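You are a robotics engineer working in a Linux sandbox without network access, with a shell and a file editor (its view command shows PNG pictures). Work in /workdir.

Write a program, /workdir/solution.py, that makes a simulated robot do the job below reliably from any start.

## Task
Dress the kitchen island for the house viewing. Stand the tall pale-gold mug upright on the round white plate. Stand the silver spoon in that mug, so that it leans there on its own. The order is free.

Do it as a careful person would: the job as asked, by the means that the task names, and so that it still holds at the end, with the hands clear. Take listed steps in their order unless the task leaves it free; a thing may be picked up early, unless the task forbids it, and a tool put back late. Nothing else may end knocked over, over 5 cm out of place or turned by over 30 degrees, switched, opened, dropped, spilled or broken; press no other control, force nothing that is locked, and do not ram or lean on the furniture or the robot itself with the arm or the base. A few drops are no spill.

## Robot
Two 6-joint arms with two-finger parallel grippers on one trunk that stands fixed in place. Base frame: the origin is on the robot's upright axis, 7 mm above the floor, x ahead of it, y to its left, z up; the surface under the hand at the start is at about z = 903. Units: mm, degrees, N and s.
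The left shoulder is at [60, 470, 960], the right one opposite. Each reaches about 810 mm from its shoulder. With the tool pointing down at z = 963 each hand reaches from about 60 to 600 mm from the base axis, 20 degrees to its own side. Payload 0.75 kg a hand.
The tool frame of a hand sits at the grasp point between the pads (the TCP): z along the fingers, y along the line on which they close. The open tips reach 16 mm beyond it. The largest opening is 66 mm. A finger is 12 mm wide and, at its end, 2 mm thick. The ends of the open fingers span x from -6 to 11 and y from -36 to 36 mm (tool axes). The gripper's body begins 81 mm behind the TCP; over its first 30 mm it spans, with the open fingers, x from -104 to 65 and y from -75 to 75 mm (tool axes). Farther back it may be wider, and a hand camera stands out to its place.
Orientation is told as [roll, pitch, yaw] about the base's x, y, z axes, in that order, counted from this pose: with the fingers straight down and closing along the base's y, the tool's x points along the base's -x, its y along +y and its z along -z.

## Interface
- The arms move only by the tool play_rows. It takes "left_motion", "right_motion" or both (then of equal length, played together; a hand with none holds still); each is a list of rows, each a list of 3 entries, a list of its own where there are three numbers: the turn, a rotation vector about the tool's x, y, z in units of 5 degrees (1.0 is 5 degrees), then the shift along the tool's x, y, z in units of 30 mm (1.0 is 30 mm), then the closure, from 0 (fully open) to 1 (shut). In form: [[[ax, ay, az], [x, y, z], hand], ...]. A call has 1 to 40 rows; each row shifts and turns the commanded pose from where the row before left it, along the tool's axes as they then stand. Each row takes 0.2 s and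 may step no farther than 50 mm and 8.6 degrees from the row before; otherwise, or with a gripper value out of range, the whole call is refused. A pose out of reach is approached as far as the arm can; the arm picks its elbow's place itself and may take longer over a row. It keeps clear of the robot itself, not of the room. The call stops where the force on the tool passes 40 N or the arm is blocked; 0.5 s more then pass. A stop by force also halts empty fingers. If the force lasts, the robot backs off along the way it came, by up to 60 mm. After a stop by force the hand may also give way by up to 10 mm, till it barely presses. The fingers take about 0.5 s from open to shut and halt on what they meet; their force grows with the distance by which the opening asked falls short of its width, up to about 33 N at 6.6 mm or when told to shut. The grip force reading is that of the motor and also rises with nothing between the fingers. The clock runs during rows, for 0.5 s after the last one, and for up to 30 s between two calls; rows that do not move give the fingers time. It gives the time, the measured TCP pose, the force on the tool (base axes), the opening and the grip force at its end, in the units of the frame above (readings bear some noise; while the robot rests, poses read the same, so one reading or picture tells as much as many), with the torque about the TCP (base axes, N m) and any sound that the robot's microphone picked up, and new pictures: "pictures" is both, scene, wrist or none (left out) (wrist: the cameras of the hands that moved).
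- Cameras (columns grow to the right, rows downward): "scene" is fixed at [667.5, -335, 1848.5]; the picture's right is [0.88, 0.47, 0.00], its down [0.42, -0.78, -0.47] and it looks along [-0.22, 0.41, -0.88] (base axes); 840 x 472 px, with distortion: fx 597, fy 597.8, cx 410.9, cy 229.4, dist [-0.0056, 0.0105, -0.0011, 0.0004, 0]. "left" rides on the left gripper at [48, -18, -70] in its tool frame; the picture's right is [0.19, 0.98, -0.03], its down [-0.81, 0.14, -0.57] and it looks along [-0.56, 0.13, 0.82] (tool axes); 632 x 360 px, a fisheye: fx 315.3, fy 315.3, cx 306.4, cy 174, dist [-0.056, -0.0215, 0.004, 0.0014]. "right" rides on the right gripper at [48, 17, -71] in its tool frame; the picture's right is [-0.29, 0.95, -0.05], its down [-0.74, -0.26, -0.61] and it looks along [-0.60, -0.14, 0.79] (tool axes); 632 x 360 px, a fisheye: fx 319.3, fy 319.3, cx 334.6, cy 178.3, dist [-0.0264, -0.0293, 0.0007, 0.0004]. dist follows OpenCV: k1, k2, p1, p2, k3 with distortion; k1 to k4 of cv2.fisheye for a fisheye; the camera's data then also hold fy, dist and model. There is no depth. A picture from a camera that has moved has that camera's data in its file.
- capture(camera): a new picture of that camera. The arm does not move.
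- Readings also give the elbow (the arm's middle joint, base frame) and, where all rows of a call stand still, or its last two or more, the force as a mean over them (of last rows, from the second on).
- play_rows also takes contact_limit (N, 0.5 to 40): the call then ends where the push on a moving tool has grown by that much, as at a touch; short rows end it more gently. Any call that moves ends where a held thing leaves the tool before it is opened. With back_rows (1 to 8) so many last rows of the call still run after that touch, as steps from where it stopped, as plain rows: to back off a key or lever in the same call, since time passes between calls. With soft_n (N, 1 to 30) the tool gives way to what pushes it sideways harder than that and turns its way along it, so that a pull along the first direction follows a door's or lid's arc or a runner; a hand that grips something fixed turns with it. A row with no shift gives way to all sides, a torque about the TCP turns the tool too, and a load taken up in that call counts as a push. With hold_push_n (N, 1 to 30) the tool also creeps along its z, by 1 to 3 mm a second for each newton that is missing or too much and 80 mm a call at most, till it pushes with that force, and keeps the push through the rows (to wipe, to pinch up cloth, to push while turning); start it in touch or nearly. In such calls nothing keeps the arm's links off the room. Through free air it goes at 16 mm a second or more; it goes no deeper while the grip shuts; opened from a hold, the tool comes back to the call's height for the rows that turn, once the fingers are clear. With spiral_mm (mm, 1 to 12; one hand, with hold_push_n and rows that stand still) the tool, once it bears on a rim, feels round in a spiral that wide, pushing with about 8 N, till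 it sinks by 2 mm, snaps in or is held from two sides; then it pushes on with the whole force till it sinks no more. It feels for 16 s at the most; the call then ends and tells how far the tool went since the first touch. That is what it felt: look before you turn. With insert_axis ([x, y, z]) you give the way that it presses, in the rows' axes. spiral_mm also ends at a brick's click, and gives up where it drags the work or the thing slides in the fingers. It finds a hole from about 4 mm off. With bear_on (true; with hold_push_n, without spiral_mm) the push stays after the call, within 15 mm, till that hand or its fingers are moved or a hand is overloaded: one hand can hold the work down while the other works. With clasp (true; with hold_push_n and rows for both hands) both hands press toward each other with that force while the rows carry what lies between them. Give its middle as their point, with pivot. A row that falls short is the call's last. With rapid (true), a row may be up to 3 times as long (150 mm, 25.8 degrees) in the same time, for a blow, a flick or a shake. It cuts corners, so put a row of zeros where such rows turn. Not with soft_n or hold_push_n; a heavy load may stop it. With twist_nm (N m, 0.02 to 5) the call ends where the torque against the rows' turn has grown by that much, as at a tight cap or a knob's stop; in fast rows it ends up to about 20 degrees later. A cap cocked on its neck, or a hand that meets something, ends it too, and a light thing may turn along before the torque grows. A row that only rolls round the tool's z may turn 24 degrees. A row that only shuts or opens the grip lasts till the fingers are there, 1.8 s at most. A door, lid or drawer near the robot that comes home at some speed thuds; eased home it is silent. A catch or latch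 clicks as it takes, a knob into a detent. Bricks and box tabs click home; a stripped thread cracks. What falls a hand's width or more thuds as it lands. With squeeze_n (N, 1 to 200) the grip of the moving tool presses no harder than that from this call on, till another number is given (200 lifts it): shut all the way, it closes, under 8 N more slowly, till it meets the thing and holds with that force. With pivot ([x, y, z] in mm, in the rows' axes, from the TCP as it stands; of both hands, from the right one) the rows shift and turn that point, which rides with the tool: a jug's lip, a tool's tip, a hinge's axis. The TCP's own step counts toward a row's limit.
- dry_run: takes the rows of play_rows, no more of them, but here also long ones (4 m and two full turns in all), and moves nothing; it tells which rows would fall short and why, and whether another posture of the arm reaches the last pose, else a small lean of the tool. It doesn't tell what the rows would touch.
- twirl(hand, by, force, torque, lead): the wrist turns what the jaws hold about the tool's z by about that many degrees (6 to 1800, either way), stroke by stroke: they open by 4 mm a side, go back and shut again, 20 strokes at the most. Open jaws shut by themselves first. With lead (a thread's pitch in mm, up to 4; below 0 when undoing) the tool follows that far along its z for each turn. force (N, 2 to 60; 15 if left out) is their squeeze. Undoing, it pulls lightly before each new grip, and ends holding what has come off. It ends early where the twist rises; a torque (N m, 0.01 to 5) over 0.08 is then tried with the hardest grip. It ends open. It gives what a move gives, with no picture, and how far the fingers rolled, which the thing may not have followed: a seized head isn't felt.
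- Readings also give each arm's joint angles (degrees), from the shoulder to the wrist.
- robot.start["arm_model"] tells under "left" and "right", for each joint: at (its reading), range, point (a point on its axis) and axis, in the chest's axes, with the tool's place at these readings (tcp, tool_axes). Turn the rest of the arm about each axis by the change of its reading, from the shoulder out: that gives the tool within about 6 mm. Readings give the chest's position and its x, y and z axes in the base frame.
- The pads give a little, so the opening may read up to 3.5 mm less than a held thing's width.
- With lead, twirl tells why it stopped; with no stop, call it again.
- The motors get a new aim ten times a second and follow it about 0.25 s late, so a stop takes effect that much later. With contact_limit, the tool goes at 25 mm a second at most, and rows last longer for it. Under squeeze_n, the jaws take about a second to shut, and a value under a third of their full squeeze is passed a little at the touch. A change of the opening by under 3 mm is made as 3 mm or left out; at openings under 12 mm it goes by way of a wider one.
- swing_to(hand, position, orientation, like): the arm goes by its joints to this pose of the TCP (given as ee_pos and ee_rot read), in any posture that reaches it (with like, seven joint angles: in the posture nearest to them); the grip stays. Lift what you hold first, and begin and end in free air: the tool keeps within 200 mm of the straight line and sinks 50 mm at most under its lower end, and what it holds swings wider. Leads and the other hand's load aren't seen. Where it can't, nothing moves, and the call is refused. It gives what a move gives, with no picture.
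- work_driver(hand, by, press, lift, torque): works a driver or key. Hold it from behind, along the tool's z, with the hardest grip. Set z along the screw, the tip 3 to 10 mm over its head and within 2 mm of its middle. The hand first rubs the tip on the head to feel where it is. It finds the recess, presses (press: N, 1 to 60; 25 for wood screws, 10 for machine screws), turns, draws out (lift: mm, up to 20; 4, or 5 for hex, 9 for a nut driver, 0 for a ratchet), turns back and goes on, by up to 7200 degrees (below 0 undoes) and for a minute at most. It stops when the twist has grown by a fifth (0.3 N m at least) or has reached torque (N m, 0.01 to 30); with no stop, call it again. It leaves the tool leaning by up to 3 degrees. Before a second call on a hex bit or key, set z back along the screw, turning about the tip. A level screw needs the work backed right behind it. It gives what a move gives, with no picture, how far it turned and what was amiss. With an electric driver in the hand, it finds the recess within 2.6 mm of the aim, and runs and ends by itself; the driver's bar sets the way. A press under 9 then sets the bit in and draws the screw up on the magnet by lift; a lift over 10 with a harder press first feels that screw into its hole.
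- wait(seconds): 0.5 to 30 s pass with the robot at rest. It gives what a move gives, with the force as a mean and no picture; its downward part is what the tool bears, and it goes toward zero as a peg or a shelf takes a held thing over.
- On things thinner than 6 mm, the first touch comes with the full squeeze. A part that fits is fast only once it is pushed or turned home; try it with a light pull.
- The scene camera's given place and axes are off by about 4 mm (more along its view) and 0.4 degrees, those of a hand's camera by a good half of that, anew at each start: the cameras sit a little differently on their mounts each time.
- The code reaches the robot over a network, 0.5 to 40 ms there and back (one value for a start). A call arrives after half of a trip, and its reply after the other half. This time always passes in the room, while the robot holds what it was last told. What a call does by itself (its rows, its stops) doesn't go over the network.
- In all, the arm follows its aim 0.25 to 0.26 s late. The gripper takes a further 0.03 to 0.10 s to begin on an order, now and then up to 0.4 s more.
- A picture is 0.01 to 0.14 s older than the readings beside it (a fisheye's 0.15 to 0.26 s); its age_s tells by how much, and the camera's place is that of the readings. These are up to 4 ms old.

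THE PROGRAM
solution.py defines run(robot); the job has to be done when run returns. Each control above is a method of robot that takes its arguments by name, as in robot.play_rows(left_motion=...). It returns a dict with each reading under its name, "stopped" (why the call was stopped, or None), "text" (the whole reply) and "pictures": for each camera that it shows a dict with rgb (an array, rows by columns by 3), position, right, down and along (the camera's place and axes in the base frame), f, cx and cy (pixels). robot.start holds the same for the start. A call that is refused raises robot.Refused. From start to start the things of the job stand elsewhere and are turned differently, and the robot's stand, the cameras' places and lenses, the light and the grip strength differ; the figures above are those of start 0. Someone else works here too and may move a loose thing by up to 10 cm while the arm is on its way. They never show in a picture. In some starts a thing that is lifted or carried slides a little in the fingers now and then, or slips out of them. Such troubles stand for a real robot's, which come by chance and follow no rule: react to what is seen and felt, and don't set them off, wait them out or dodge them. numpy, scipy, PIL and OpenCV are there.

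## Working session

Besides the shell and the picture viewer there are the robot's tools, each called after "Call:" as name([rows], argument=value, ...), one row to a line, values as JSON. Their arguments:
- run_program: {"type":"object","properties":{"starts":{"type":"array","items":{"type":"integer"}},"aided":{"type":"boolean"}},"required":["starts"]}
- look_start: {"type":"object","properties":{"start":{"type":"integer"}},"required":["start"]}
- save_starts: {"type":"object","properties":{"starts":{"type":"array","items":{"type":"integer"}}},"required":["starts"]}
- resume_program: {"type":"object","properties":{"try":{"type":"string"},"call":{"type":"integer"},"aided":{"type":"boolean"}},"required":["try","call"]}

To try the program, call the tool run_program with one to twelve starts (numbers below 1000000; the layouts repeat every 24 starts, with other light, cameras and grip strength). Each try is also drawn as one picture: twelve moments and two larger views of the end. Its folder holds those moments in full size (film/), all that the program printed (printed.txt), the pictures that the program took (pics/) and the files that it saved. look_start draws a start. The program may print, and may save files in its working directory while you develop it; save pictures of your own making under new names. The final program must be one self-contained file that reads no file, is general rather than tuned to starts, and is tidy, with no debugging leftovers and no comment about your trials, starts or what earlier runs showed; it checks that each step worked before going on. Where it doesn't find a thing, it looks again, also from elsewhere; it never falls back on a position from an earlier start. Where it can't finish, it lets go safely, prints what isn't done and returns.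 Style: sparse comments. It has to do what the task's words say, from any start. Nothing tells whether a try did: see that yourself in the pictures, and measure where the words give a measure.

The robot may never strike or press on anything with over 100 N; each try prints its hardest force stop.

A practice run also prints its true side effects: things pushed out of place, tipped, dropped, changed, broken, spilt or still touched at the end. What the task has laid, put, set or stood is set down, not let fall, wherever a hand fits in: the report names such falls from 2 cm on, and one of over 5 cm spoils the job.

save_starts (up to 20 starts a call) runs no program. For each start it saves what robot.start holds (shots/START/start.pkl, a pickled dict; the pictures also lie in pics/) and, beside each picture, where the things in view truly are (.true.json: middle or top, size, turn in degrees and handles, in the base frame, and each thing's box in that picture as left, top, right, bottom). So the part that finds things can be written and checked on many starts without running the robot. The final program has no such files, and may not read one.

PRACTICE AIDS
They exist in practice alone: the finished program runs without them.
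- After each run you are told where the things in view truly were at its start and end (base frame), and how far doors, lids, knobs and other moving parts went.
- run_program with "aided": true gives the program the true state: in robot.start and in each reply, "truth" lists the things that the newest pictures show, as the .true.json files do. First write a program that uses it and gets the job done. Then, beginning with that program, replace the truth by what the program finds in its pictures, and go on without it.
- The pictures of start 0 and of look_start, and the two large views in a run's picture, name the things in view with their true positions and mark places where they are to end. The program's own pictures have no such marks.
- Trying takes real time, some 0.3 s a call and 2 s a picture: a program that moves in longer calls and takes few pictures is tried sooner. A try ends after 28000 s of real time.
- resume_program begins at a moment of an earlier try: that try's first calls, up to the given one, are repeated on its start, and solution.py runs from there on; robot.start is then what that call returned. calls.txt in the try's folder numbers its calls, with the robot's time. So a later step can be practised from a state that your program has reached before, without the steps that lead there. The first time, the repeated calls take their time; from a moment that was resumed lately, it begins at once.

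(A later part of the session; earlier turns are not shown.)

```bash
cd /workdir; cat dev/b_vision.py
```

```text
# ------------------------------------------------- shapes, at nominal size

MUG_HEIGHT, MUG_RIM, MUG_FOOT, MUG_FLOOR = 154.0, 43.0, 30.3, 7.0
MUG_HANDLE = np.array([(41, 44.5), (47, 47), (55, 52), (65, 62), (72, 76), (75.5, 92), (73.5, 106),
                       (66, 118), (55, 123.5), (47, 121.5)])
HANDLE_SECTION = np.array([4.2, 7.2, 4.2])
PLATE_RADIUS, PLATE_HEIGHT, PLATE_FLOOR = 100.0, 19.0, 6.5
# Along the spoon from the middle of its bowl: station, half width, height when lying.
SPOON_TIP, SPOON_END = 35.0, -165.0
SPOON_SIDE = np.array([(-160, 6.8, 2.5), (-132, 6.3, 4.4), (-104, 5.2, 7.6), (-76, 4.1, 10.8), (-48, 3, 14),
                       (-32, 9.5, 11.3), (-24, 16, 12), (-13, 20, 13), (0, 21, 14), (13, 19, 15), (24, 14.5, 16),
                       (32, 8, 16.7), (35, 0, 17)])

# Places in the vector of estimates. A thing has x, y and the five below; a hand, a shift and a turn.
TABLE, MUG, PLATE, SPOON = 0, 1, 8, 15
YAW, SIZE, LIFT, DIP, ROLL = range(2, 7)
ERROR = {"left": slice(22, 28), "right": slice(28, 34)}
NAMES = {MUG: "mug", PLATE: "plate", SPOON: "spoon"}
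GRIP = {MUG: np.array([75.0, 0, 92]), PLATE: np.zeros(3), SPOON: np.array([-140.0, 0, 3])}


def frame_of(x, thing):
    """Origin, axes and scale of a thing; it dips and rolls about the point where it is gripped."""
    level, scale = rot_z(x[thing + YAW]), x[thing + SIZE] / 100
    R = level @ rot([x[thing + ROLL], 0, 0]) @ rot_y(x[thing + DIP])
    origin = np.array([x[thing], x[thing + 1], x[TABLE] + x[thing + LIFT]])
    return origin + scale * (level - R) @ GRIP[thing], R, scale


def to_world(x, thing, local):
    origin, R, scale = frame_of(x, thing)
    return origin + scale * np.asarray(local, float) @ R.T


def to_local(x, thing, points):
    origin, R, scale = frame_of(x, thing)
    return (points - origin) @ R / scale


def mug_radius(z):
    return MUG_FOOT + (MUG_RIM - MUG_FOOT) * z / MUG_HEIGHT


def behind_mug(points, eye):
    """Which points (mug's frame) its body hides from the eye."""
    rays = points[:, None] + unit(eye - points)[:, None] * np.arange(0, 400, 6.0)[:, None]
    z = rays[..., 2]
    inside = np.hypot(rays[..., 0], rays[..., 1]) < mug_radius(z) + 3
    return (inside & (z > 0) & (z < MUG_HEIGHT + 3)).any(1)


def arc(radius, z, angles):
    return heading(angles) * radius + z * UP, heading(angles + 90)


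def body_outline(eye):
    facing = bearing(eye)
    half = np.degrees(np.arccos(min(1.0, mug_radius(eye[2]) / np.hypot(*eye[:2]))))
    if eye[2] > MUG_HEIGHT:
        parts = [arc(MUG_RIM, MUG_HEIGHT - 1, facing + np.linspace(half + 5, 355 - half, 26)),
                 arc(MUG_RIM - 4, MUG_HEIGHT, facing + np.linspace(-70, 70, 14))]
    else:
        parts = [arc(MUG_RIM - 0.5, MUG_HEIGHT, facing + np.linspace(-half, half, 20) * 0.85)]
    if half > 15:
        parts.append(arc(MUG_FOOT - 1, 1, facing + np.linspace(-half, half, 12) * 0.8))
        z = np.linspace(8, MUG_HEIGHT - 8, 16 if half > 45 else 6)[:, None]
        for out in heading(facing + np.array([-half, half])):
            line = out * mug_radius(z) + z * UP
            parts.append((line, unit(np.gradient(line, axis=0))))
    return [np.vstack(column) for column in zip(*parts)]


def handle_outline(eye):
    knots = np.arange(len(MUG_HANDLE))
    r, z = (np.interp(np.arange(0, knots[-1] + 0.1, 0.5), knots, c) for c in MUG_HANDLE.T)
    spine = np.c_[r, 0 * r, z]
    along = unit(np.gradient(spine, axis=0))
    rise = HANDLE_SECTION * unit(HANDLE_SECTION * np.cross(along, eye - spine))
    points, along = np.vstack([spine + rise, spine - rise]), np.vstack([along, along])
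    shown = ~behind_mug(points, eye)
    return points[shown], along[shown]


def spoon_outline():
    knots = np.arange(len(SPOON_SIDE))
    stem, bowl = (np.array([np.interp(np.linspace(*span), knots, c) for c in SPOON_SIDE.T]).T
                  for span in ((0, 4, 18), (5, knots[-1] - 0.3, 13)))
    lines = [stem, stem * [1, -1, 1], np.vstack([bowl, bowl[::-1] * [1, -1, 1]]),
             np.linspace([SPOON_END, -3, 2], [SPOON_END, 3, 2], 5)]
    return np.vstack(lines), np.vstack([unit(np.gradient(line, axis=0)) for line in lines])


def outline(x, thing, eye, handle=True):
    """Points and tangents, in the thing's frame, of the edges that show from the eye."""
    eye_at_mug = to_local(x, MUG, eye)
    if thing == MUG:
        parts = [body_outline(eye_at_mug)] + ([handle_outline(eye_at_mug)] if handle else [])
        return [np.vstack(column) for column in zip(*parts)]
    if thing == PLATE:
        points, along = arc(PLATE_RADIUS, PLATE_HEIGHT, np.arange(0, 360, 6.0))
    else:
        points, along = spoon_outline()
    shown = ~behind_mug(to_local(x, MUG, to_world(x, thing, points)), eye_at_mug)
    return points[shown], along[shown]


# ---------------------------------------------------------------- pictures

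def sample(image, uv):
    uv = np.asarray(uv, np.float32)
    flat = uv.reshape(-1, uv.shape[-2], 2)
    out = cv2.remap(image, flat[..., 0], flat[..., 1], cv2.INTER_LINEAR)
    return out.reshape(uv.shape[:-1] + image.shape[2:])


def edge_tensor(lab):
    """Per pixel: the colour gradient's power, and its direction as a doubled angle."""
    gx, gy = (cv2.Sobel(lab, cv2.CV_32F, *d, scale=1 / 8) for d in ((1, 0), (0, 1)))
    return np.dstack([(gx * gx + gy * gy).sum(2), (gx * gx - gy * gy).sum(2), 2 * (gx * gy).sum(2)])


def doubled(normal):
    nx, ny = normal[..., 0], normal[..., 1]
    return np.stack([nx * nx - ny * ny, 2 * nx * ny], -1)


class View:
    """One picture with its camera, its edges, and the parts of it that the robot leaves free."""

    def __init__(self, name, picture, arms, x):
        self.name, self.lens = name, picture
        self.position = np.array(picture["position"], float)
        self.axes = np.array([picture[k] for k in ("right", "down", "along")], float)
        self.pivot = arms[name][0] if name in arms else None
        lab = cv2.cvtColor(np.float32(picture["rgb"]) / 255, cv2.COLOR_RGB2Lab)
        self.lab = cv2.GaussianBlur(lab * np.float32([1, 1.4, 1.4]), (0, 0), 0.8)
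        self.free = np.zeros(lab.shape[:2], np.float32)
        self.free[3:-3, 3:-3] = 1
        if name in arms:
            v, u = np.indices(lab.shape[:2])
            self.free[np.hypot(u - picture["cx"], v - picture["cy"]) > 0.92 * picture["f"]] = 0
        for hand, (p, R, opening) in arms.items():
            error = x[ERROR[hand]]
            hulls = arm_hulls(hand, p + error[:3], rot(error[3:]) @ R, opening)
            for hull in hulls[:2 * len(FINGER_HULLS)] if hand == name else hulls:
                self.cover(self.free, x, hull)
        self.free = cv2.erode(self.free, np.ones((7, 7)))
        self.tensor = edge_tensor(self.lab)
        self.grain = float(np.clip(4 * np.median(self.tensor[..., 0]), 0.35, 3.0))
        field = self.tensor[..., 1:] * (self.free / (self.tensor[..., 0] + self.grain))[..., None]
        self.field = cv2.GaussianBlur(field, (0, 0), 1.2 if self.pivot is None else 2.0)

    def cover(self, mask, x, hull):
        eye, axes = self.camera(x)
        hull = hull[unit(hull - eye) @ axes[2] > (0.5 if self.pivot is None else 0.05)]
        if len(hull) > 2:
            cv2.fillConvexPoly(mask, cv2.convexHull(np.int32(self.project(x, hull).round())), 0)

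    def camera(self, x):
        if self.pivot is None:
            return self.position, self.axes
        error = x[ERROR[self.name]]
        E = rot(error[3:])
        return self.pivot + error[:3] + E @ (self.position - self.pivot), self.axes @ E.T

    def project(self, x, points):
        eye, axes = self.camera(x)
        a, b, depth = np.moveaxis((points - eye) @ axes.T, -1, 0)
        k = self.lens["dist"]
        if self.lens["model"] == "fisheye":
            r = np.hypot(a, b) + 1e-9
            t = np.arctan2(r, depth)
            s = np.minimum(t, 1.2) ** 2
            gain = t * (1 + s * (k[0] + s * (k[1] + s * (k[2] + s * k[3])))) / r
            u, v = a * gain, b * gain
        else:
            a, b = a / np.maximum(depth, 1), b / np.maximum(depth, 1)
            s = np.minimum(a * a + b * b, 1.0)
            gain = 1 + s * (k[0] + s * (k[1] + s * k[4]))
            u = a * gain + 2 * k[2] * a * b + k[3] * (s + 2 * a * a)
            v = b * gain + 2 * k[3] * a * b + k[2] * (s + 2 * b * b)
        return np.stack([self.lens["f"] * u + self.lens["cx"], self.lens["fy"] * v + self.lens["cy"]], -1)

    def trace(self, x, thing, handle=True):
        """A thing's outline: its own points, their pixels and the normals there."""
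        local, along = outline(x, thing, self.camera(x)[0], handle)
        uv = self.project(x, to_world(x, thing, local))
        tangent = unit(self.project(x, to_world(x, thing, local + along)) - uv)
        return local, uv, tangent[:, ::-1] * [-1, 1]

    def nearest_edges(self, uv, normal, reach, darker_outside=False):
        """Along each normal: the offset of the likeliest edge, and how well it fits (0 to 1)."""
        steps = np.arange(-2.5 * reach - 1, 2.5 * reach + 1.1, 0.25)
        where = uv[:, None] + steps[:, None] * normal[:, None]
        tensor = sample(self.tensor, where)
        across = (tensor[..., 1:] * doubled(normal)[:, None]).sum(2)
        power = cv2.GaussianBlur(tensor[..., 0] + across, (7, 1), 1.5)
        crest = (power >= np.roll(power, 1, 1)) & (power > np.roll(power, -1, 1))
        crest[:, [0, -1]] = False
        if darker_outside:
            crest &= np.gradient(sample(self.lab, where)[..., 0], axis=1) < 0
        fit = np.maximum(across, 0) / (tensor[..., 0] + self.grain) * crest * sample(self.free, where)
        fit *= np.exp(-0.5 * (steps / reach) ** 2)
        best = (fit * np.maximum(power, 0) ** 0.15).argmax(1)
        return steps[best], fit[np.arange(len(uv)), best]

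    def candidates(self, x, thing, count=4):
        """Likely places of a thing, from the picture laid flat at the height of its rim."""
        z = x[TABLE] + {MUG: MUG_HEIGHT * x[MUG + SIZE] / 100, PLATE: PLATE_HEIGHT, SPOON: 12}[thing]
        grid = np.stack(np.meshgrid(np.arange(200, 1000, 2.0), np.arange(-850, 1000, 2.0), [z]), -1)[:, :, 0]
        uv, free = self.project(x, grid), self.free.copy()
        if thing == SPOON:
            ring = heading(np.arange(0, 360, 20.0))
            self.cover(free, x, to_world(x, MUG, np.vstack([ring * 38, ring * 50 + MUG_HEIGHT * UP])))
        tensor = edge_tensor(sample(self.lab, uv))
        tensor *= (sample(free, uv) / (tensor[..., 0] + 2 * self.grain))[..., None]
        offsets = np.dstack(np.meshgrid(*[np.arange(-126, 127, 2.0)] * 2))
        r = np.linalg.norm(offsets, axis=2)
        if thing == SPOON:
            bowl, around = r < 20, (r > 42) & (r < 62)
            score = cv2.filter2D(tensor[..., 0], -1, bowl / bowl.sum() - around / around.sum())
        else:
            score = 0
            for radius in np.arange(34, 50, 3) if thing == MUG else np.arange(84, 122, 3):
                ring = np.exp(-0.5 * ((r - radius) / 1.5) ** 2)
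                kernel = doubled(unit(offsets)) * (ring / ring.sum())[..., None]
                score = np.maximum(score, sum(cv2.filter2D(tensor[..., i + 1], -1, kernel[..., i])
                                              for i in (0, 1)))
        places = []
        for _ in range(count):
            row, column = np.unravel_index(score.argmax(), score.shape)
            places.append(grid[row, column, :2])
            cv2.circle(score, (int(column), int(row)), 15, -1, -1)
        return places


def mount_offset(picture, p, R, opening):
    """How far a hand's camera sits from its stated place (tool axes), from its view of the fingers."""
    view, lines = View("fingers", picture, {}, None), []
    for edges in on_both_fingers(FINGER_EDGES, opening):
        uv = view.project(None, p + edges @ R.T)
        du, dv = (uv[:, -1] - uv[:, 0]).mean(0)
        lines.extend(edges[np.argsort(uv[:, -1] @ [-dv, du])[[0, -1]]])
    offset = np.zeros(3)
    for span in (7, 1.5):
        offsets = offset + box(*[(-span, span)] * 3, 15)
        uv = view.project(None, p + (np.array(lines) - offsets[:, None, None]) @ R.T)
        score = -(sample(view.field, uv) * doubled(unit(np.gradient(uv, axis=2)))).sum(3).mean((1, 2))
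        offset = offsets[score.argmax()]
    return offset if score.max() > 0.5 else np.zeros(3)


class Belief:
    """Estimates of the things and of the hands' pose errors, with their covariance."""

    HAND_SPREAD = np.array([8, 8, 8, 3, 3, 3.0])

    def __init__(self, x=None, cov=None):
        if x is None:
            x = np.r_[908, np.tile([-2000, 0, 0, 96, 0, 0, 0], 3), np.zeros(12)]
            cov = np.diag(np.r_[8, np.tile([1, 1, 1, 6, 0.1, 0.1, 0.1], 3), np.tile(self.HAND_SPREAD, 2)] ** 2)
        self.x, self.cov, self.score = x.astype(float), cov.copy(), 0.0

    def copy(self):
        return Belief(self.x, self.cov)

    def reset(self, index, values, spreads):
        index = np.arange(index, index + len(values))
        self.x[index] = values
        self.cov[index, :] = self.cov[:, index] = 0
        self.cov[index, index] = np.square(spreads)
        return self

    def loosen(self, index, spreads):
        index = np.arange(index, index + len(spreads))
        self.cov[index, index] += np.square(spreads)
        return self

    def spread(self, index):
        return np.sqrt(self.cov[index, index])

    def jacobian(self, view, thing, local, x):
        active = [TABLE] + [i for i in range(thing, thing + 7) if self.spread(i) > 0.11]
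        active += range(len(x))[ERROR[view.name]] if view.name in ERROR else []
        uv = view.project(x, to_world(x, thing, local))
        J = np.zeros(uv.shape + x.shape)
        for i in active:
            y = x.copy()
            y[i] += 0.05
            J[..., i] = (view.project(y, to_world(y, thing, local)) - uv) / 0.05
        return J

    def refined(self, view, thing, x, handle=True):
        """The belief after snapping the outline, from x on, to the picture's edges."""
        prior, result = np.linalg.inv(self.cov), self.copy()
        blur = 1.0 if view.pivot is None else 1.5
        for reach in blur * np.array([4, 3, 2.5, 2, 1.5, 1.5, 1.2]):
            local, uv, normal = view.trace(x, thing, handle)
            if len(uv) < 15:
                return self.copy()
            offset, fit = view.nearest_edges(uv, normal, reach, thing == PLATE)
            J = np.einsum("nk,nki->ni", normal, self.jacobian(view, thing, local, x))
            weighted = J.T * fit / (1.8 * blur) ** 2
            result.cov = np.linalg.inv(prior + weighted @ J)
            x = x + result.cov @ (weighted @ offset - prior @ (x - self.x))
        surprise = (x - self.x) @ prior @ (x - self.x)
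        shown = max(sample(view.free, uv).sum(), 0.45 * len(uv), 25)
        result.x, result.score = x, fit.sum() / shown - 0.004 * surprise
        return result

    def matched(self, view, thing, handle=True, shapes=40):
        """The best belief from a search of the picture as wide as the present doubt."""
        local, uv, _ = view.trace(self.x, thing, handle)
        if len(uv) < 15 or sample(view.free, uv).sum() < 8:
            return self.copy()
        middle = np.average(local, 0, sample(view.free, uv) + 1e-3)[None]
        if self.spread(thing + YAW) > 30:
            middle[0, :2] = 0
        J = self.jacobian(view, thing, middle, self.x)[0]
        doubt = J @ self.cov @ J.T + np.eye(2)
        gain = self.cov @ J.T @ np.linalg.inv(doubt)
        pitch = 2.0 if view.pivot is None else 3.0
        spans = np.minimum(np.ceil(3.3 * np.sqrt(np.diag(doubt)) / pitch), 35)
        shifts = pitch * np.stack(np.meshgrid(*[np.arange(-n, n + 1) for n in spans]), -1).reshape(-1, 2)
        penalty = 0.006 * ((shifts @ np.linalg.inv(doubt)) * shifts).sum(1)
        draws = np.random.default_rng(0).standard_normal((shapes, len(self.x)))
        draws = draws @ np.linalg.cholesky(self.cov - gain @ J @ self.cov + 1e-6 * np.eye(len(self.x))).T
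        draws[0] = 0
        if self.spread(thing + YAW) > 30:
            draws[:, thing + YAW] = np.linspace(-180, 180, shapes, endpoint=False)
        found = []
        for x in self.x + draws:
            _, uv, normal = view.trace(x, thing, handle)
            if len(uv) >= 15:
                field = sample(view.field, np.float32(uv) + np.float32(shifts[:, None]))
                score = field.reshape(len(shifts), -1) @ np.float32(doubled(normal).ravel()) / len(uv) - penalty
                found.append((score.max(), x + gain @ shifts[score.argmax()]))
        found.sort(key=lambda item: -item[0])
        return best_of(self.refined(view, thing, x, handle) for _, x in found[:6])

    def discovered(self, view, thing):
        """The best belief from a search of the whole picture, wherever the thing was before."""
        tries = []
        for place in view.candidates(self.x, thing):
            guess = self.copy().reset(thing, [*place, 0], [7, 7, 1 if thing == PLATE else 200])
            tries.append(guess.matched(view, thing, False, 120 if thing == SPOON else 10))
        best = best_of(tries)
        return best.with_handle(view) if thing == MUG else best

    def with_handle(self, view):
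        """Turn the mug's handle to where the picture shows it, else to where it would be hidden."""
        yaws, evidence = np.arange(0, 360, 4.0), []
        for yaw in yaws:
            x = self.x.copy()
            x[MUG + YAW] = yaw
            body = len(view.trace(x, MUG, False)[0])
            _, uv, normal = view.trace(x, MUG)
            fit = view.nearest_edges(uv, normal, 1.5 if view.pivot is None else 2.5)[1]
            evidence.append((fit - 0.35 * sample(view.free, uv))[body:].sum())
        odds = np.exp(1.5 * (np.array(evidence) - max(evidence)))
        yaw = bearing(odds @ heading(yaws))
        spread = np.sqrt(np.average(wrap(yaws - yaw) ** 2, weights=odds))
        result = self.copy().reset(MUG + YAW, [yaw], [spread + 5])
        if max(evidence) > 4:
            result = result.refined(view, MUG, result.x)
        result.score = self.score
        return result


def best_of(beliefs):
    return max(beliefs, key=lambda belief: belief.score)
```

```bash
cd /workdir; cat dev/c_motion.py; cat dev/d_task.py
```

```text
# ------------------------------------------------------------------ motion

JOINT_LOW = np.array([-130, -90, 37, -150, 12, -168])
JOINT_HIGH = np.array([130, 68, 168, 150, 122, 168])


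def leeway(hand, poses):
    """Degrees by which the joints stay off their limits and off a straight wrist."""
    q = np.array([inverse(hand, *pose) for pose in poses])
    return min((q - JOINT_LOW).min(), (JOINT_HIGH - q).min())


def eased(steps):
    s = np.linspace(0, 1, int(1.5 * steps) + 2)[1:]
    return s * s * (3 - 2 * s)


def line(start, goal, step=12.0):
    shift, turn = goal[0] - start[0], rotvec(goal[1] @ start[1].T)
    steps = max(np.linalg.norm(shift), 4 * np.linalg.norm(turn)) / step
    return [(start[0] + s * shift, rot(s * turn) @ start[1]) for s in eased(steps)]


def raised(pose, height):
    return pose[0] + height * UP, pose[1]


def room(x, hand, poses, opening=FULL_OPENING, table=True):
    """Least gap between the arm and the mug (with a spoon in it), or the flat things on the island."""
    points = np.vstack([hull for pose in poses for hull in arm_hulls(hand, *pose, opening)])
    local = to_local(x, MUG, points)
    beside = np.hypot(local[:, 0] - np.clip(local[:, 0], 0, 32), local[:, 1]) - 48
    gaps = np.maximum(beside, local[:, 2] - MUG_HEIGHT - 50)
    if table:
        gaps = np.minimum(gaps, np.maximum(points[:, 2] - x[TABLE] - PLATE_HEIGHT, 230 - points[:, 0]))
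    return gaps.min()


class Arm:
    """One arm, steered in believed true poses, with the give of its joints made up for."""

    def __init__(self, rig, hand):
        self.rig, self.hand = rig, hand
        self.order, self.closure = self.reading, 1 - min(self.width / FULL_OPENING, 1)
        self.learnt = np.zeros((2, 6))
        self.home = np.array([270.0, 690.0 * SIDE[hand], 1150.0]), aim(25 * SIDE[hand], 80)
        self.mount = mount_offset(rig.picture(hand), *self.reading, self.width)

    @property
    def reading(self):
        turn = Rotation.from_euler("xyz", self.rig.reply[self.hand + "_ee_rot"], degrees=True)
        return np.array(self.rig.reply[self.hand + "_ee_pos"], float), turn.as_matrix() @ TOOL_DOWN

    @property
    def pose(self):
        (p, R), error = self.reading, self.rig.x[ERROR[self.hand]]
        return p + error[:3], rot(error[3:]) @ R

    @property
    def width(self):
        return self.rig.reply[self.hand + "_width"]

    def joints(self, pose):
        error = self.rig.x[ERROR[self.hand]]
        return inverse(self.hand, pose[0] - error[:3], rot(error[3:]).T @ pose[1])

    def lags(self, q):
        """Reading minus order of each joint, while its angle grows and while it shrinks."""
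        out = (UPPER_ARM * np.sin(np.radians(q[1] + CRANK)) + FOREARM * np.sin(np.radians(q[1] + q[2]))) / 500 - 1
        return self.learnt + [[-0.2, -0.1 + 1.6 * out, -0.6 - 0.9 * out, 0, 0, 0],
                              [0.2, 2.5 + 3.5 * out, 0.4 - 1.7 * out, 0, 0, 0]]

    def play(self, orders, rest=1, **options):
        rows = []
        for p, R in orders:
            shift, turn = p - self.order[0], rotvec(self.order[1].T @ R)
            parts = int(max(np.linalg.norm(shift) / 48, np.linalg.norm(turn) / 8.4)) + 1
            for i in range(parts):
                axes = self.order[1] @ rot(turn * i / parts)
                rows.append([(turn / parts / 5).tolist(), (shift @ axes / parts / 30).tolist(), self.closure])
            self.order = p, R
        rows += [[[0, 0, 0], [0, 0, 0], self.closure]] * rest
        for first in range(0, len(rows), 40):
            self.rig.reply = self.rig.robot.play_rows(**{self.hand + "_motion": rows[first:first + 40]}, **options)
            if self.rig.reply["stopped"] or "out of reach" in self.rig.reply["text"]:
                self.order = self.reading
                raise Setback(self.rig.reply["stopped"] or "a pose was out of reach")

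    def follow(self, poses, learn=True, rest=1):
        q = inverse(self.hand, *self.reading)
        lag, orders = q - inverse(self.hand, *self.order), []
        for pose in poses:
            goal = self.joints(pose)
            goal[2] = max(goal[2], JOINT_LOW[2] - 4)
            bounds = self.lags(goal)
            lag, q = np.clip(lag - 12 * wrap(goal - q), *bounds), goal
            orders.append(forward(self.hand, q - lag))
        self.play(orders, rest)
        if learn:
            miss = np.clip(wrap(inverse(self.hand, *self.reading) - q), -1.5, 1.5)
            self.learnt = np.clip(self.learnt + np.where(lag == bounds, 1.0, 0.5) * miss, -3, 3)

    def move(self, goal, step=12.0, within=2.0):
        for _ in range(4):
            self.follow(line(self.pose, goal, step))
            if np.linalg.norm(self.pose[0] - goal[0]) < within:
                return
        if np.linalg.norm(self.pose[0] - goal[0]) > within + 5:
            raise Setback(f"the {self.hand} hand does not get to its place")

    def travel(self, goal):
        """Go by the joints through free air, lifting the whole arm as far as the things require."""
        start, end = self.joints(self.pose), self.joints(goal)
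        routes = []
        for lifts in np.ndindex(3, 3):
            stops = [start, *(q - np.eye(6)[1] * min(15 * n, q[1] - JOINT_LOW[1])
                              for q, n in zip((start, end), lifts)), end]
            route = [forward(self.hand, a + s * (b - a)) for a, b in zip(stops, stops[1:])
                     for s in eased(np.max(abs(b - a) / [5, 5, 6, 10, 8, 10]))]
            gaps = [min(room(self.rig.x, self.hand, [pose]), 90) for pose in route[::2]]
            routes.append((min(gaps) + 0.1 * np.mean(gaps) - 2 * sum(lifts), route))
        self.follow(max(routes, key=lambda item: item[0])[1])
        self.rig.belief.loosen(ERROR[self.hand].start, 0.6 * Belief.HAND_SPREAD)

    def park(self):
        if np.linalg.norm(self.reading[0] - self.home[0]) > 50:
            self.closure = 0.0
            self.travel(self.home)
        self.rig.belief.reset(ERROR[self.hand].start, np.zeros(6), Belief.HAND_SPREAD)

    def grip(self, opening, squeeze=200):
        self.closure = 1 - opening / FULL_OPENING
        self.play([], rest=5, squeeze_n=squeeze)

    def touch_down(self, goal, beyond):
        """Sink to the goal, or at most that far beyond it, till something bears the hand."""
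        self.follow(line(self.pose, raised(goal, 26), 6))
        for height in np.arange(16, -beyond - 1, -4):
            self.follow(line(self.pose, raised(goal, height), 4), learn=False)
            if self.pose[0][2] - goal[0][2] - height > 4:
                return True
        return False


# --------------------------------------------------------------------- job

SURE = {MUG: 0.45, PLATE: 0.55, SPOON: 0.38}
HANDLE_PITCH, HANDLE_OPENING, CARRY_HEIGHT = 22.0, 31.0, 38.0
HANDLE_PINCH, SPOON_PINCH = np.array([3.0, 0, 9]), np.array([3.0, 0, 14])


def with_mug(x, place, yaw, lift):
    x = x.copy()
    x[[MUG, MUG + 1, MUG + YAW, MUG + LIFT, MUG + DIP, MUG + ROLL]] = *place, yaw, lift, 0, 0
    return x


def place_of(x, thing):
    return x[thing:thing + 2].copy()


def off_plate(x, place):
    return np.linalg.norm(place - place_of(x, PLATE))


def handle_pose(x, back=0.0, aside=0.0):
    """One finger through the mug's handle and the other outside it, or that far short of it."""
    yaw = x[MUG + YAW]
    R = aim(yaw - 90, HANDLE_PITCH)
    return to_world(x, MUG, GRIP[MUG]) - R @ HANDLE_PINCH - back * heading(yaw - 90) - aside * heading(yaw), R


def carry_route(x, goal, steps=5):
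    start, end = (with_mug(y, place_of(y, MUG), y[MUG + YAW], CARRY_HEIGHT) for y in (x, goal))
    return [handle_pose(start + s * (end - start)) for s in [0, *eased(steps)]]


def handle_leeway(hand, x):
    return leeway(hand, [handle_pose(x, back) for back in (0, 60, 120)] + [raised(handle_pose(x), CARRY_HEIGHT)])


def onto_plate(hand, x):
    """The easiest way for a hand to set the mug on the plate: its leeway and the outcome."""
    floor, turns = PLATE_FLOOR * x[PLATE + SIZE] / 100, np.arange(-120, 121, 6)
    goals = [with_mug(x, place_of(x, PLATE), x[MUG + YAW] + turn, floor) for turn in turns]
    margins = [handle_leeway(hand, goal) for goal in goals]
    margins = np.array([min(m, leeway(hand, carry_route(x, goal))) if m > 0 else m for m, goal in zip(margins, goals)])
    best = np.argmax(np.minimum(margins, 18) - 0.03 * abs(turns))
    return min(margins[best], handle_leeway(hand, x)), goals[best]


def pinch_pose(point, azimuth, pitch):
    R = aim(azimuth, pitch)
    return point - R @ SPOON_PINCH, R


def over_mug(x, height):
    """Where the spoon is gripped when its tip hangs that far over the mug's floor."""
    return to_world(x, MUG, MUG_FLOOR * UP) + ((SPOON_TIP - GRIP[SPOON][0]) * x[SPOON + SIZE] / 100 + height) * UP


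def mug_depth(x):
    return (MUG_HEIGHT - MUG_FLOOR) * x[MUG + SIZE] / 100


def spoon_stance(hand, x):
    """Leeway, azimuth and pitch of the hand that lowers the spoon into the mug."""
    outward = bearing(place_of(x, MUG) - shoulder(hand)[:2])
    points = [over_mug(x, height) for height in np.linspace(0, mug_depth(x) + 25, 3)]
    points.append(points[0] + 15 * heading(outward))
    options = []
    for pitch in (25, 15, 5):
        for aside in (0, -15, 15, -30, 30, -50, 50):
            margin = leeway(hand, [pinch_pose(point, outward + aside, pitch) for point in points])
            turn = abs(wrap(x[SPOON + YAW] + 180 - outward) - aside)
            options.append((min(margin, 10) + 0.2 * pitch - 0.02 * turn, margin, outward + aside, pitch))
    return max(options)[1:]


def spoon_grasp(hand, x, wanted=100):
    """Leeway, skew and pitch of the hand that takes the lying spoon by the end of its handle."""
    options = []
    for skew in (0, -15, 15):
        for pitch in wanted + np.array([0, -8, 8, -16, 16, -24, 24]):
            pose = pinch_pose(to_world(x, SPOON, GRIP[SPOON]), x[SPOON + YAW] + 180 + skew, pitch)
            margin = leeway(hand, [pose, raised(pose, 50)])
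            if margin > 0:
                margin = min(margin, room(x, hand, [pose], table=False) - 20)
            if margin > 6:
                return margin, skew, pitch
            options.append((margin, skew, pitch))
    return max(options)


def spoon_hand(x):
    """The hand that can stand the spoon in the mug as things are, if any."""
    for hand in sorted(HANDS, key=lambda hand: -SIDE[hand] * x[SPOON + 1]):
        if spoon_grasp(hand, x)[0] > 0 and spoon_stance(hand, x)[0] > 4:
            return hand
    return None


def off_spoon(x, place):
    spine = to_world(x, SPOON, np.linspace([SPOON_END, 0, 0], [SPOON_TIP, 0, 0], 11))
    return np.linalg.norm(spine[:, :2] - place, axis=1).min()


class Job:
    def __init__(self, robot):
        self.robot, self.reply, self.belief = robot, robot.start, Belief()
        self.arms = {hand: Arm(self, hand) for hand in HANDS}
        self.spoon_in = False

    @property
    def x(self):
        return self.belief.x

    # Looking

    def picture(self, camera):
        return self.robot.capture(camera=camera)["pictures"][camera]

    def view(self, camera):
        picture = dict(self.picture(camera))
        if camera in self.arms:
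            picture["position"] = picture["position"] + self.arms[camera].reading[1] @ self.arms[camera].mount
        return View(camera, picture, {hand: (*arm.reading, arm.width) for hand, arm in self.arms.items()}, self.x)

    def accept(self, belief, thing):
        if belief.score > SURE[thing]:
            self.belief = belief
        return belief.score > SURE[thing]

    def confirm(self, view, thing):
        """Whether the thing shows about where it is believed to be."""
        return self.accept(self.belief.copy().loosen(thing, [2, 2, 1, 0.3]).matched(view, thing), thing)

    def find(self, view, thing):
        return self.confirm(view, thing) or self.accept(self.belief.discovered(view, thing), thing)

    def watch(self, arm, point, distances):
        """Bring a hand's camera to bear on a point, if the arm can."""
        outward = bearing(point - shoulder(arm.hand))
        for distance in distances:
            for pitch in (80, 70, 60, 50):
                R = aim(outward, pitch)
                pose = point - distance * R @ unit([-0.42, 0, 1]), R
                if leeway(arm.hand, [pose]) > 3 and room(self.x, arm.hand, [pose]) > 70:
                    arm.closure = 0.0
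                    arm.travel(pose)
                    return True
        return False

    def survey(self):
        for arm in self.arms.values():
            arm.park()
        view = self.view("scene")
        for thing in (MUG, PLATE) if self.spoon_in else (MUG, PLATE, SPOON):
            if not self.find(view, thing):
                raise Setback(f"the {NAMES[thing]} is not to be seen")

    def mug_on_plate(self):
        return off_plate(self.x, place_of(self.x, MUG)) < 24

    # The mug

    def stopover(self):
        """A hand and a free spot on the island from which the job can go on."""
        x = self.x
        places = np.array([place_of(x, thing) for thing in (MUG, PLATE) + (() if self.spoon_in else (SPOON,))])
        low, high = places.min(0) - [30, 60], places.max(0) + [0, 60]
        options = []
        for place in np.mgrid[low[0]:high[0]:30, low[1]:high[1]:30].reshape(2, -1).T:
            gap = min(off_plate(x, place) - x[PLATE + SIZE] / 100 * PLATE_RADIUS,
                      200 if self.spoon_in else off_spoon(x, place) - 20)
            if gap < 55:
                continue
            for turn in range(-60, 61, 15):
                goal = with_mug(x, place, x[MUG + YAW] + turn, 0)
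                margins = {hand: handle_leeway(hand, goal) for hand in HANDS}
                options.append((gap, turn, goal, margins))
        return options

    def take_mug(self, arm):
        for back, aside in ((140, 25), (85, 15), (45, 0)):
            pose = handle_pose(self.x, back, aside)
            arm.travel(pose) if back == 140 else arm.move(pose, within=6)
            self.belief.loosen(ERROR[arm.hand].start, 0.2 * Belief.HAND_SPREAD)
            if not self.confirm(self.view(arm.hand), MUG):
                raise Setback("the mug is not where it was")
        arm.grip(HANDLE_OPENING)
        arm.move(handle_pose(self.x, 22), 6)
        self.view(arm.hand)
        arm.move(handle_pose(self.x), 5, within=2.5)
        self.view(arm.hand)
        arm.grip(0)
        if not 4 < arm.width < 14:
            raise Setback("the fingers have missed the mug's handle")

    def move_mug(self, arm, goal):
        self.take_mug(arm)
        start = self.x.copy()
        goal = with_mug(start, place_of(goal, MUG), start[MUG + YAW] + wrap(goal[MUG + YAW] - start[MUG + YAW]), goal[MUG + LIFT])
        steps = max(np.linalg.norm(place_of(goal - start, MUG)) / 16, abs(goal - start)[MUG + YAW] / 3)
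        route = carry_route(start, goal, steps)
        arm.move(route[0], 6, within=6)
        self.belief.x = with_mug(self.x, place_of(start, MUG), start[MUG + YAW], CARRY_HEIGHT)
        self.view(arm.hand), self.view("scene")
        arm.follow(route)
        self.belief.x = with_mug(self.x, place_of(goal, MUG), goal[MUG + YAW], CARRY_HEIGHT)
        self.view(arm.hand), self.view("scene")
        arm.touch_down(handle_pose(goal), 16)
        self.belief.x = goal
        self.belief.loosen(MUG, [8, 8, 6])
        self.view(arm.hand)
        arm.grip(HANDLE_OPENING)
        p, R = arm.pose
        arm.follow(line((p, R), (p - 120 * heading(goal[MUG + YAW] - 90), R), 8))
        self.confirm(self.view(arm.hand), MUG)

    # The spoon

    def stand_spoon(self, arm):
        other = self.arms[HANDS[arm.hand == "left"]]
        _, azimuth, level = spoon_stance(arm.hand, self.x)
        _, skew, pitch = spoon_grasp(arm.hand, self.x, level + 87)

        def grasp():
            return pinch_pose(to_world(self.x, SPOON, GRIP[SPOON]), self.x[SPOON + YAW] + 180 + skew, pitch)

        self.belief.loosen(SPOON + SIZE, [4])
        for reach in (1.0, 0.7, 0.4, 0.0):
            pose = raised((grasp()[0] + reach * 30 * heading(self.x[SPOON + YAW]), grasp()[1]), 50 + 100 * reach)
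            if leeway(arm.hand, [pose]) > 0:
                break
        arm.travel(pose)
        if not self.confirm(self.view(arm.hand), SPOON):
            raise Setback("the spoon is not where it was")
        self.watch(other, to_world(self.x, MUG, MUG_HEIGHT * UP), (220, 270, 330, 400, 480))
        arm.closure = 0.4
        arm.move(raised(grasp(), 45), within=6)
        self.belief.loosen(ERROR[arm.hand].start, 0.2 * Belief.HAND_SPREAD)
        if not self.confirm(self.view(arm.hand), SPOON):
            raise Setback("the spoon is not where it was")
        arm.touch_down(grasp(), 28)
        arm.grip(0)
        self.view(arm.hand)
        if not 5 < arm.width < 17:
            raise Setback("the fingers have missed the spoon")

        point = arm.pose[0] + arm.pose[1] @ SPOON_PINCH
        outward = bearing(point - shoulder(arm.hand))
        first = outward + wrap(self.x[SPOON + YAW] + 180 + skew - outward)
        middle = outward + azimuth - bearing(place_of(self.x, MUG) - shoulder(arm.hand)[:2])
        top = over_mug(self.x, mug_depth(self.x) + 25)
        rise = top[2] - point[2]
        route = [pinch_pose(point + s * rise * UP, first + s * (middle - first), pitch + s * (level - pitch))
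                 for s in eased(26)]
        print("erect leeway", leeway(arm.hand, route))
        arm.follow(route, rest=0)
        self.belief.reset(ERROR[arm.hand].start, self.x[ERROR[arm.hand]] / 2, Belief.HAND_SPREAD)
        arm.move(pinch_pose(top + 115 * unit((point - top) * [1, 1, 0]), azimuth, level), 16, within=8)
        dip, roll = pitch - level + 3, 0
        for spread in (8, 3):
            held = arm.pose[0] + arm.pose[1] @ SPOON_PINCH - rot_z(azimuth + 180) @ GRIP[SPOON] * self.x[SPOON + SIZE] / 100
            self.belief.reset(SPOON, [*held[:2], azimuth + 180], [8, 8, 0.1])
            self.belief.reset(SPOON + LIFT, [held[2] - self.x[TABLE], dip, roll], [8, spread, 3])
            for camera in (other.hand, "scene"):
                view = self.view(camera)
                self.confirm(view, MUG)
                self.confirm(view, SPOON)
            dip, roll = self.x[SPOON + DIP], self.x[SPOON + ROLL]
            miss = to_world(self.x, MUG, (MUG_HEIGHT + 45) * UP) - to_world(self.x, SPOON, [10, 0, 9])
            above = arm.pose[0] + miss, arm.pose[1]
            if miss[2] > 5:
                arm.move(raised(arm.pose, miss[2]), within=5)
            arm.move(above, 9, within=3)
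        arm.follow(line(arm.pose, raised(above, -80), 8))
        self.view(other.hand)
        final = pinch_pose(over_mug(self.x, 0) - 15 * heading(azimuth), azimuth, level)
        arm.touch_down(final, 8)
        self.view(other.hand), self.view(arm.hand)
        arm.grip(45)
        p, R = arm.pose
        arm.follow(line((p, R), (p - 70 * heading(azimuth) + 70 * UP, R), 8))
        self.view(other.hand)
        self.spoon_in = True

    # The whole

    def next_step(self):
        x = self.x
        margin, goal, hand = max(((*onto_plate(hand, x), hand) for hand in HANDS), key=lambda item: item[0])
        spoon_first = not self.spoon_in and (self.mug_on_plate() or spoon_hand(goal) is None)
        if spoon_first and spoon_hand(x):
            return self.stand_spoon(self.arms[spoon_hand(x)])
        if margin > 0 and not spoon_first:
            return self.move_mug(self.arms[hand], goal)
        finisher = min(HANDS, key=lambda hand: off_plate(x, shoulder(hand)[:2]))
        hand = max(HANDS, key=lambda hand: handle_leeway(hand, x))
        options = [(min(m[hand], m[finisher], 20) + 0.1 * min(gap, 100) - 0.02 * abs(turn), goal)
                   for gap, turn, goal, m in self.stopover() if min(m[hand], m[finisher]) > 3]
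        for _, goal in sorted(options, key=lambda item: -item[0]):
            if (leeway(hand, carry_route(x, goal)) > 0 and (not spoon_first or spoon_hand(goal))
                    and onto_plate(finisher, goal)[0] > 0):
                return self.move_mug(self.arms[hand], goal)
        raise Setback("no way is found to bring the things together")

    def run(self):
        for turn in range(6):
            try:
                self.survey()
                if self.spoon_in and self.mug_on_plate():
                    print("Done")
                    return
                if turn == 0 or self.belief.spread(MUG + YAW) > 8:
                    arm = min(self.arms.values(), key=lambda arm: np.linalg.norm(place_of(self.x, MUG) - shoulder(arm.hand)[:2]))
                    self.watch(arm, to_world(self.x, MUG, [15, 0, 90]), (200, 240, 300))
                    view = self.view(arm.hand)
                    if not self.accept(self.belief.matched(view, MUG, False).with_handle(view), MUG):
                        raise Setback("the mug is not where it was")
                    arm.park()
                self.next_step()
            except Setback as trouble:
                print("Setback:", trouble)
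                for arm in self.arms.values():
                    if room(self.x, arm.hand, [arm.pose]) < 30:
                        arm.grip(max(arm.width, HANDLE_OPENING))
                        p, R = arm.pose
                        arm.follow(line((p, R), (p - 90 * R[:, 2], R), 8))


def run(robot):
    Job(robot).run()
```

```bash
cd /workdir; cat dev/z_debug.py; cat dev/helpers.py; cat dev/lg.sh; cat dev/sheet.py; cat dev/t5.py; cat dev/t1.py
```

```text
import pickle, time, traceback
LOG=[]; VIEWS=[]; S={'truth':{}, 'job':None}
def note(*a):
    LOG.append(f"[{S['job'].reply['time_s'] if S['job'] else 0:6.1f} #{S.get('n',0)}] "+' '.join(str(b) for b in a))
class Spy:
    def __init__(s,r): s.r=r; s.start=r.start; s.Refused=r.Refused
    def __getattr__(s,k):
        def f(**kw):
            rep=getattr(s.r,k)(**kw); S['n']=S.get('n',0)+1
            if rep.get('truth') is not None: S['truth']=rep['truth']
            if rep.get('stopped'): note('STOPPED',rep['stopped'])
            for l in rep.get('text','').split('\n'):
                if any(w in l for w in ('sound','thud','heard','reach','clear')): note('TEXT',l[:200])
            return rep
        return f
def tr(th):
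    T=S['truth']; T=T['things'] if isinstance(T,dict) and T else T
    c=[t for t in T if t['name']=={MUG:'latte mug',PLATE:'side plate',SPOON:'spoon'}[th] and 'centre' in t]
    return f"{NAMES[th]}{np.int_(c[0]['centre'])} y{c[0]['yaw']:.0f} t{c[0]['tilt']} z{c[0]['foot_top_z'][0]:.0f}" if c else ''
def hook(cls,name,before=None,after=None):
    if not hasattr(cls,name): return
    f=getattr(cls,name)
    def g(self,*a,**k):
        if before: before(self,*a,**k)
        r=f(self,*a,**k)
        if after: after(self,r,*a,**k)
        return r
    setattr(cls,name,g)
def a_view(j,v,cam):
    S['job']=j
    VIEWS.append(dict(name=cam,pic=v.lens,arms={h:(*a.reading,a.width) for h,a in j.arms.items()},x=j.x.copy(),cov=j.belief.cov.copy(),truth=S['truth'],fits=[],by=traceback.extract_stack()[-3].name,im=draw(v,j.x,())))
    v.k=len(VIEWS)-1; S['v']=v; note('view',v.k,cam,VIEWS[-1]['by'],tr(MUG),tr(SPOON),tr(PLATE))
def a_accept(j,ok,b,th,*a,**k):
    v=S['v']; t=true_thing(S['truth'],th) if len(S['truth']) else None
    VIEWS[v.k]['fits'].append((th,b.x.copy(),b.score,ok)); draw(v,b.x,(th,),im=VIEWS[v.k]['im'],col=(0,200,0) if ok else (0,0,255))
    if b.x[th]>-1000: note('   fit',NAMES[th],round(b.score,2),'OK' if ok else 'NO',b.x[th:th+7],'tab',round(b.x[0],1),'err',None if t is None else (b.x[th:th+4]-t[:4]),'hand',b.x[ERROR[v.name]] if v.name in ERROR else '')
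def a_follow(arm,r,poses,*a,**k):
    note('follow',arm.hand,len(poses),poses[-1][0],'miss',arm.pose[0]-poses[-1][0],rotvec(arm.pose[1]@poses[-1][1].T),'F',np.array(arm.rig.reply[arm.hand+'_wrist_force']),'w',arm.width,'q',np.int_(inverse(arm.hand,*arm.reading)),*((tr(MUG),tr(SPOON)) if arm.closure>.3 else ()))
hook(Job,'view',after=a_view); hook(Job,'accept',after=a_accept); hook(Arm,'follow',after=a_follow)
hook(Arm,'grip',after=lambda arm,r,o,*a,**k: note('grip',arm.hand,o,arm.width,arm.rig.reply[arm.hand+'_finger_force'],tr(MUG),tr(SPOON)))
hook(Arm,'touch_down',after=lambda arm,r,g,*a,**k: note('touch',r,round(arm.pose[0][2]-g[0][2],1)))
for n in ('survey','move_mug','stand_spoon','draw_spoon','recover'):
    hook(Job,n,before=lambda j,*a,n=n,**k: note('==',n,*[getattr(b,'hand',b[MUG:MUG+5] if isinstance(b,np.ndarray) else b) for b in a]))
_print=print
def print(*a): note('PRINT',*a); _print(*a)
_run=run
def run(robot):
    try: _run(Spy(robot))
    except Exception: print(traceback.format_exc())
    _print('t',S['job'].reply['time_s'],'calls',S['n'],'views',len(VIEWS))
    open('log.txt','w').write('\n'.join(LOG)+'\n')
    for i,v in enumerate(VIEWS):
        im=v.pop('im'); cv2.putText(im,f"{i} {v['name']} {v['by']} "+' '.join(f'{f[2]:.2f}' for f in v['fits']),(5,im.shape[0]-8),0,.7,(0,255,255),2); cv2.imwrite(f'o{i:02d}.jpg',im)
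    pickle.dump(VIEWS,open('views.pkl','wb'))
np.set_printoptions(precision=1,suppress=True,linewidth=200)
def arms_of(r): return {h:(np.array(r[h+'_ee_pos']),Rotation.from_euler('xyz',r[h+'_ee_rot'],degrees=True).as_matrix()@TOOL_DOWN,r[h+'_width']) for h in HANDS}
def draw(v,x,things,S=1,im=None,col=(0,0,255)):
    if im is None:
        im=v.lens['rgb'][:,:,::-1].copy()
        e=cv2.morphologyEx(v.free,cv2.MORPH_GRADIENT,np.ones((2,2)))>0; im[e]=(255,120,0)
        im=cv2.resize(im,None,fx=S,fy=S,interpolation=cv2.INTER_CUBIC)
    for t in things:
        for u in v.trace(x,t)[1]: cv2.circle(im,tuple(int(a) for a in np.clip((u+.5)*S,-9999,9999)),1,col,-1)
    return im
def true_thing(T,th):
    if isinstance(T,dict): T=T['things']
    c=[t for t in T if t['name']=={MUG:'latte mug',PLATE:'side plate',SPOON:'spoon'}[th]]
    if not c: return None
    m=c[0]
    if th==MUG: return np.r_[(np.array(m['centre'])-heading(m['yaw'])*(m['size'][0]-m['size'][1])/2)[:2],m['yaw'],m['size'][2]/1.54,m['foot_top_z'][0],m['tilt'],0]
    if th==PLATE: return np.r_[m.get('top',m.get('centre'))[:2],0,m['size'][0]*(100.3/118 if 'top' in m else .496),0,0,0]
    return np.r_[(np.array(m['centre'])+heading(m['yaw'])*m['size'][0]*65/200)[:2],m['yaw'],m['size'][0]/2,m['foot_top_z'][0],m['tilt'],0]
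def truth(T):
    a=[true_thing(T,t) for t in (MUG,PLATE,SPOON)]; z=a[0][4]
    for t in a: t[4:]=0
    return np.r_[z,np.concatenate(a)]
#!/bin/bash
# run pattern before after
grep -E -B${3:-6} -A${4:-2} -m${5:-1} "$2" /workdir/runs/$1/log.txt | sed 's/  */ /g; s/\[ /[/g; s/\. / /g; s/ plate\[.*//' | cut -c1-${W:-190}
import sys,glob,cv2
from tools import tile
fs=sorted(glob.glob(f'/workdir/runs/{sys.argv[1]}/**/o[0-9]*.jpg',recursive=True))
if len(sys.argv)>2: fs=[fs[i] for i in eval(sys.argv[2]) if i<len(fs)]
n=2 if len(fs)<=4 else 3 if len(fs)<=12 else 4
w={2:760,3:560,4:440}[n]
cv2.imwrite('/tmp/o.png',tile([cv2.imread(f) for f in fs],n,(w,w*9//16)))
from vt import *
class Fake(Job):
    def __init__(s,t):
        s.belief=Belief(); s.belief.x[:22]=t; s.spoon_in=False; s.arms={h:h for h in HANDS}; s.out=[]
    def move_mug(s,h,goal):
        s.out.append(f'{h[0]}:mug{np.int_(goal[1:4])}({handle_leeway(h,s.x):.0f},{leeway(h,carry_route(s.x,goal)):.0f},{handle_leeway(h,goal):.0f})'); s.belief.x=goal
    def stand_spoon(s,h):
        s.out.append(f'{h[0]}:spoon{np.int_(spoon_grasp(h,s.x))}{np.int_(spoon_stance(h,s.x))}'); s.spoon_in=True
for n in range(24):
    j=Fake(truth(json.load(open(f'shots/{n}/pics/000_scene.true.json'))['things'])); t0=time.time()
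    try:
        for i in range(5):
            if j.spoon_in and j.mug_on_plate(): break
            j.next_step()
    except Setback as e: j.out.append(str(e))
    print(n,*j.out,round(time.time()-t0,1))
from vt import *
cv2.setNumThreads(1)
def one(s):
    st=pickle.load(open(f'shots/{s}/start.pkl','rb')); t=truth(json.load(open(f'shots/{s}/pics/000_scene.true.json'))['things'])
    t0=time.time(); b=Belief(); b.reset(0,[t[0]],[1]); v=View('scene',st['pictures']['scene'],arms_of(st),b.x); sc=[]
    for th in (MUG,PLATE,SPOON):
        b=b.discovered(v,th); sc.append(b.score)
    e=b.x[:13]-t; e[[3,11]]=wrap(e[[3,11]])
    cv2.imwrite(f'/tmp/v{s}.png',draw(v,b.x,(MUG,PLATE,SPOON)))
    return np.r_[s,np.array(sc)*100,e[1:],b.spread(3),time.time()-t0]
if __name__=='__main__':
    from multiprocessing import Pool
    R=np.array(Pool(2).map(one,range(int(sys.argv[1]),int(sys.argv[2]))))
    med=np.median(R,0); mad=1.48*np.median(abs(R-med),0)
    print('med',med);print('mad',mad);print('min',R.min(0));print('max',R.max(0))
    for r in R:
        if r[1:4].min()<55 or abs(r[[4,5,8,9,12,13]]).max()>22 or abs(r[6])>2.5*r[16]+3 or abs(r[[7,11,15]]).max()>4 or abs(r[14])>4: print(r)
```

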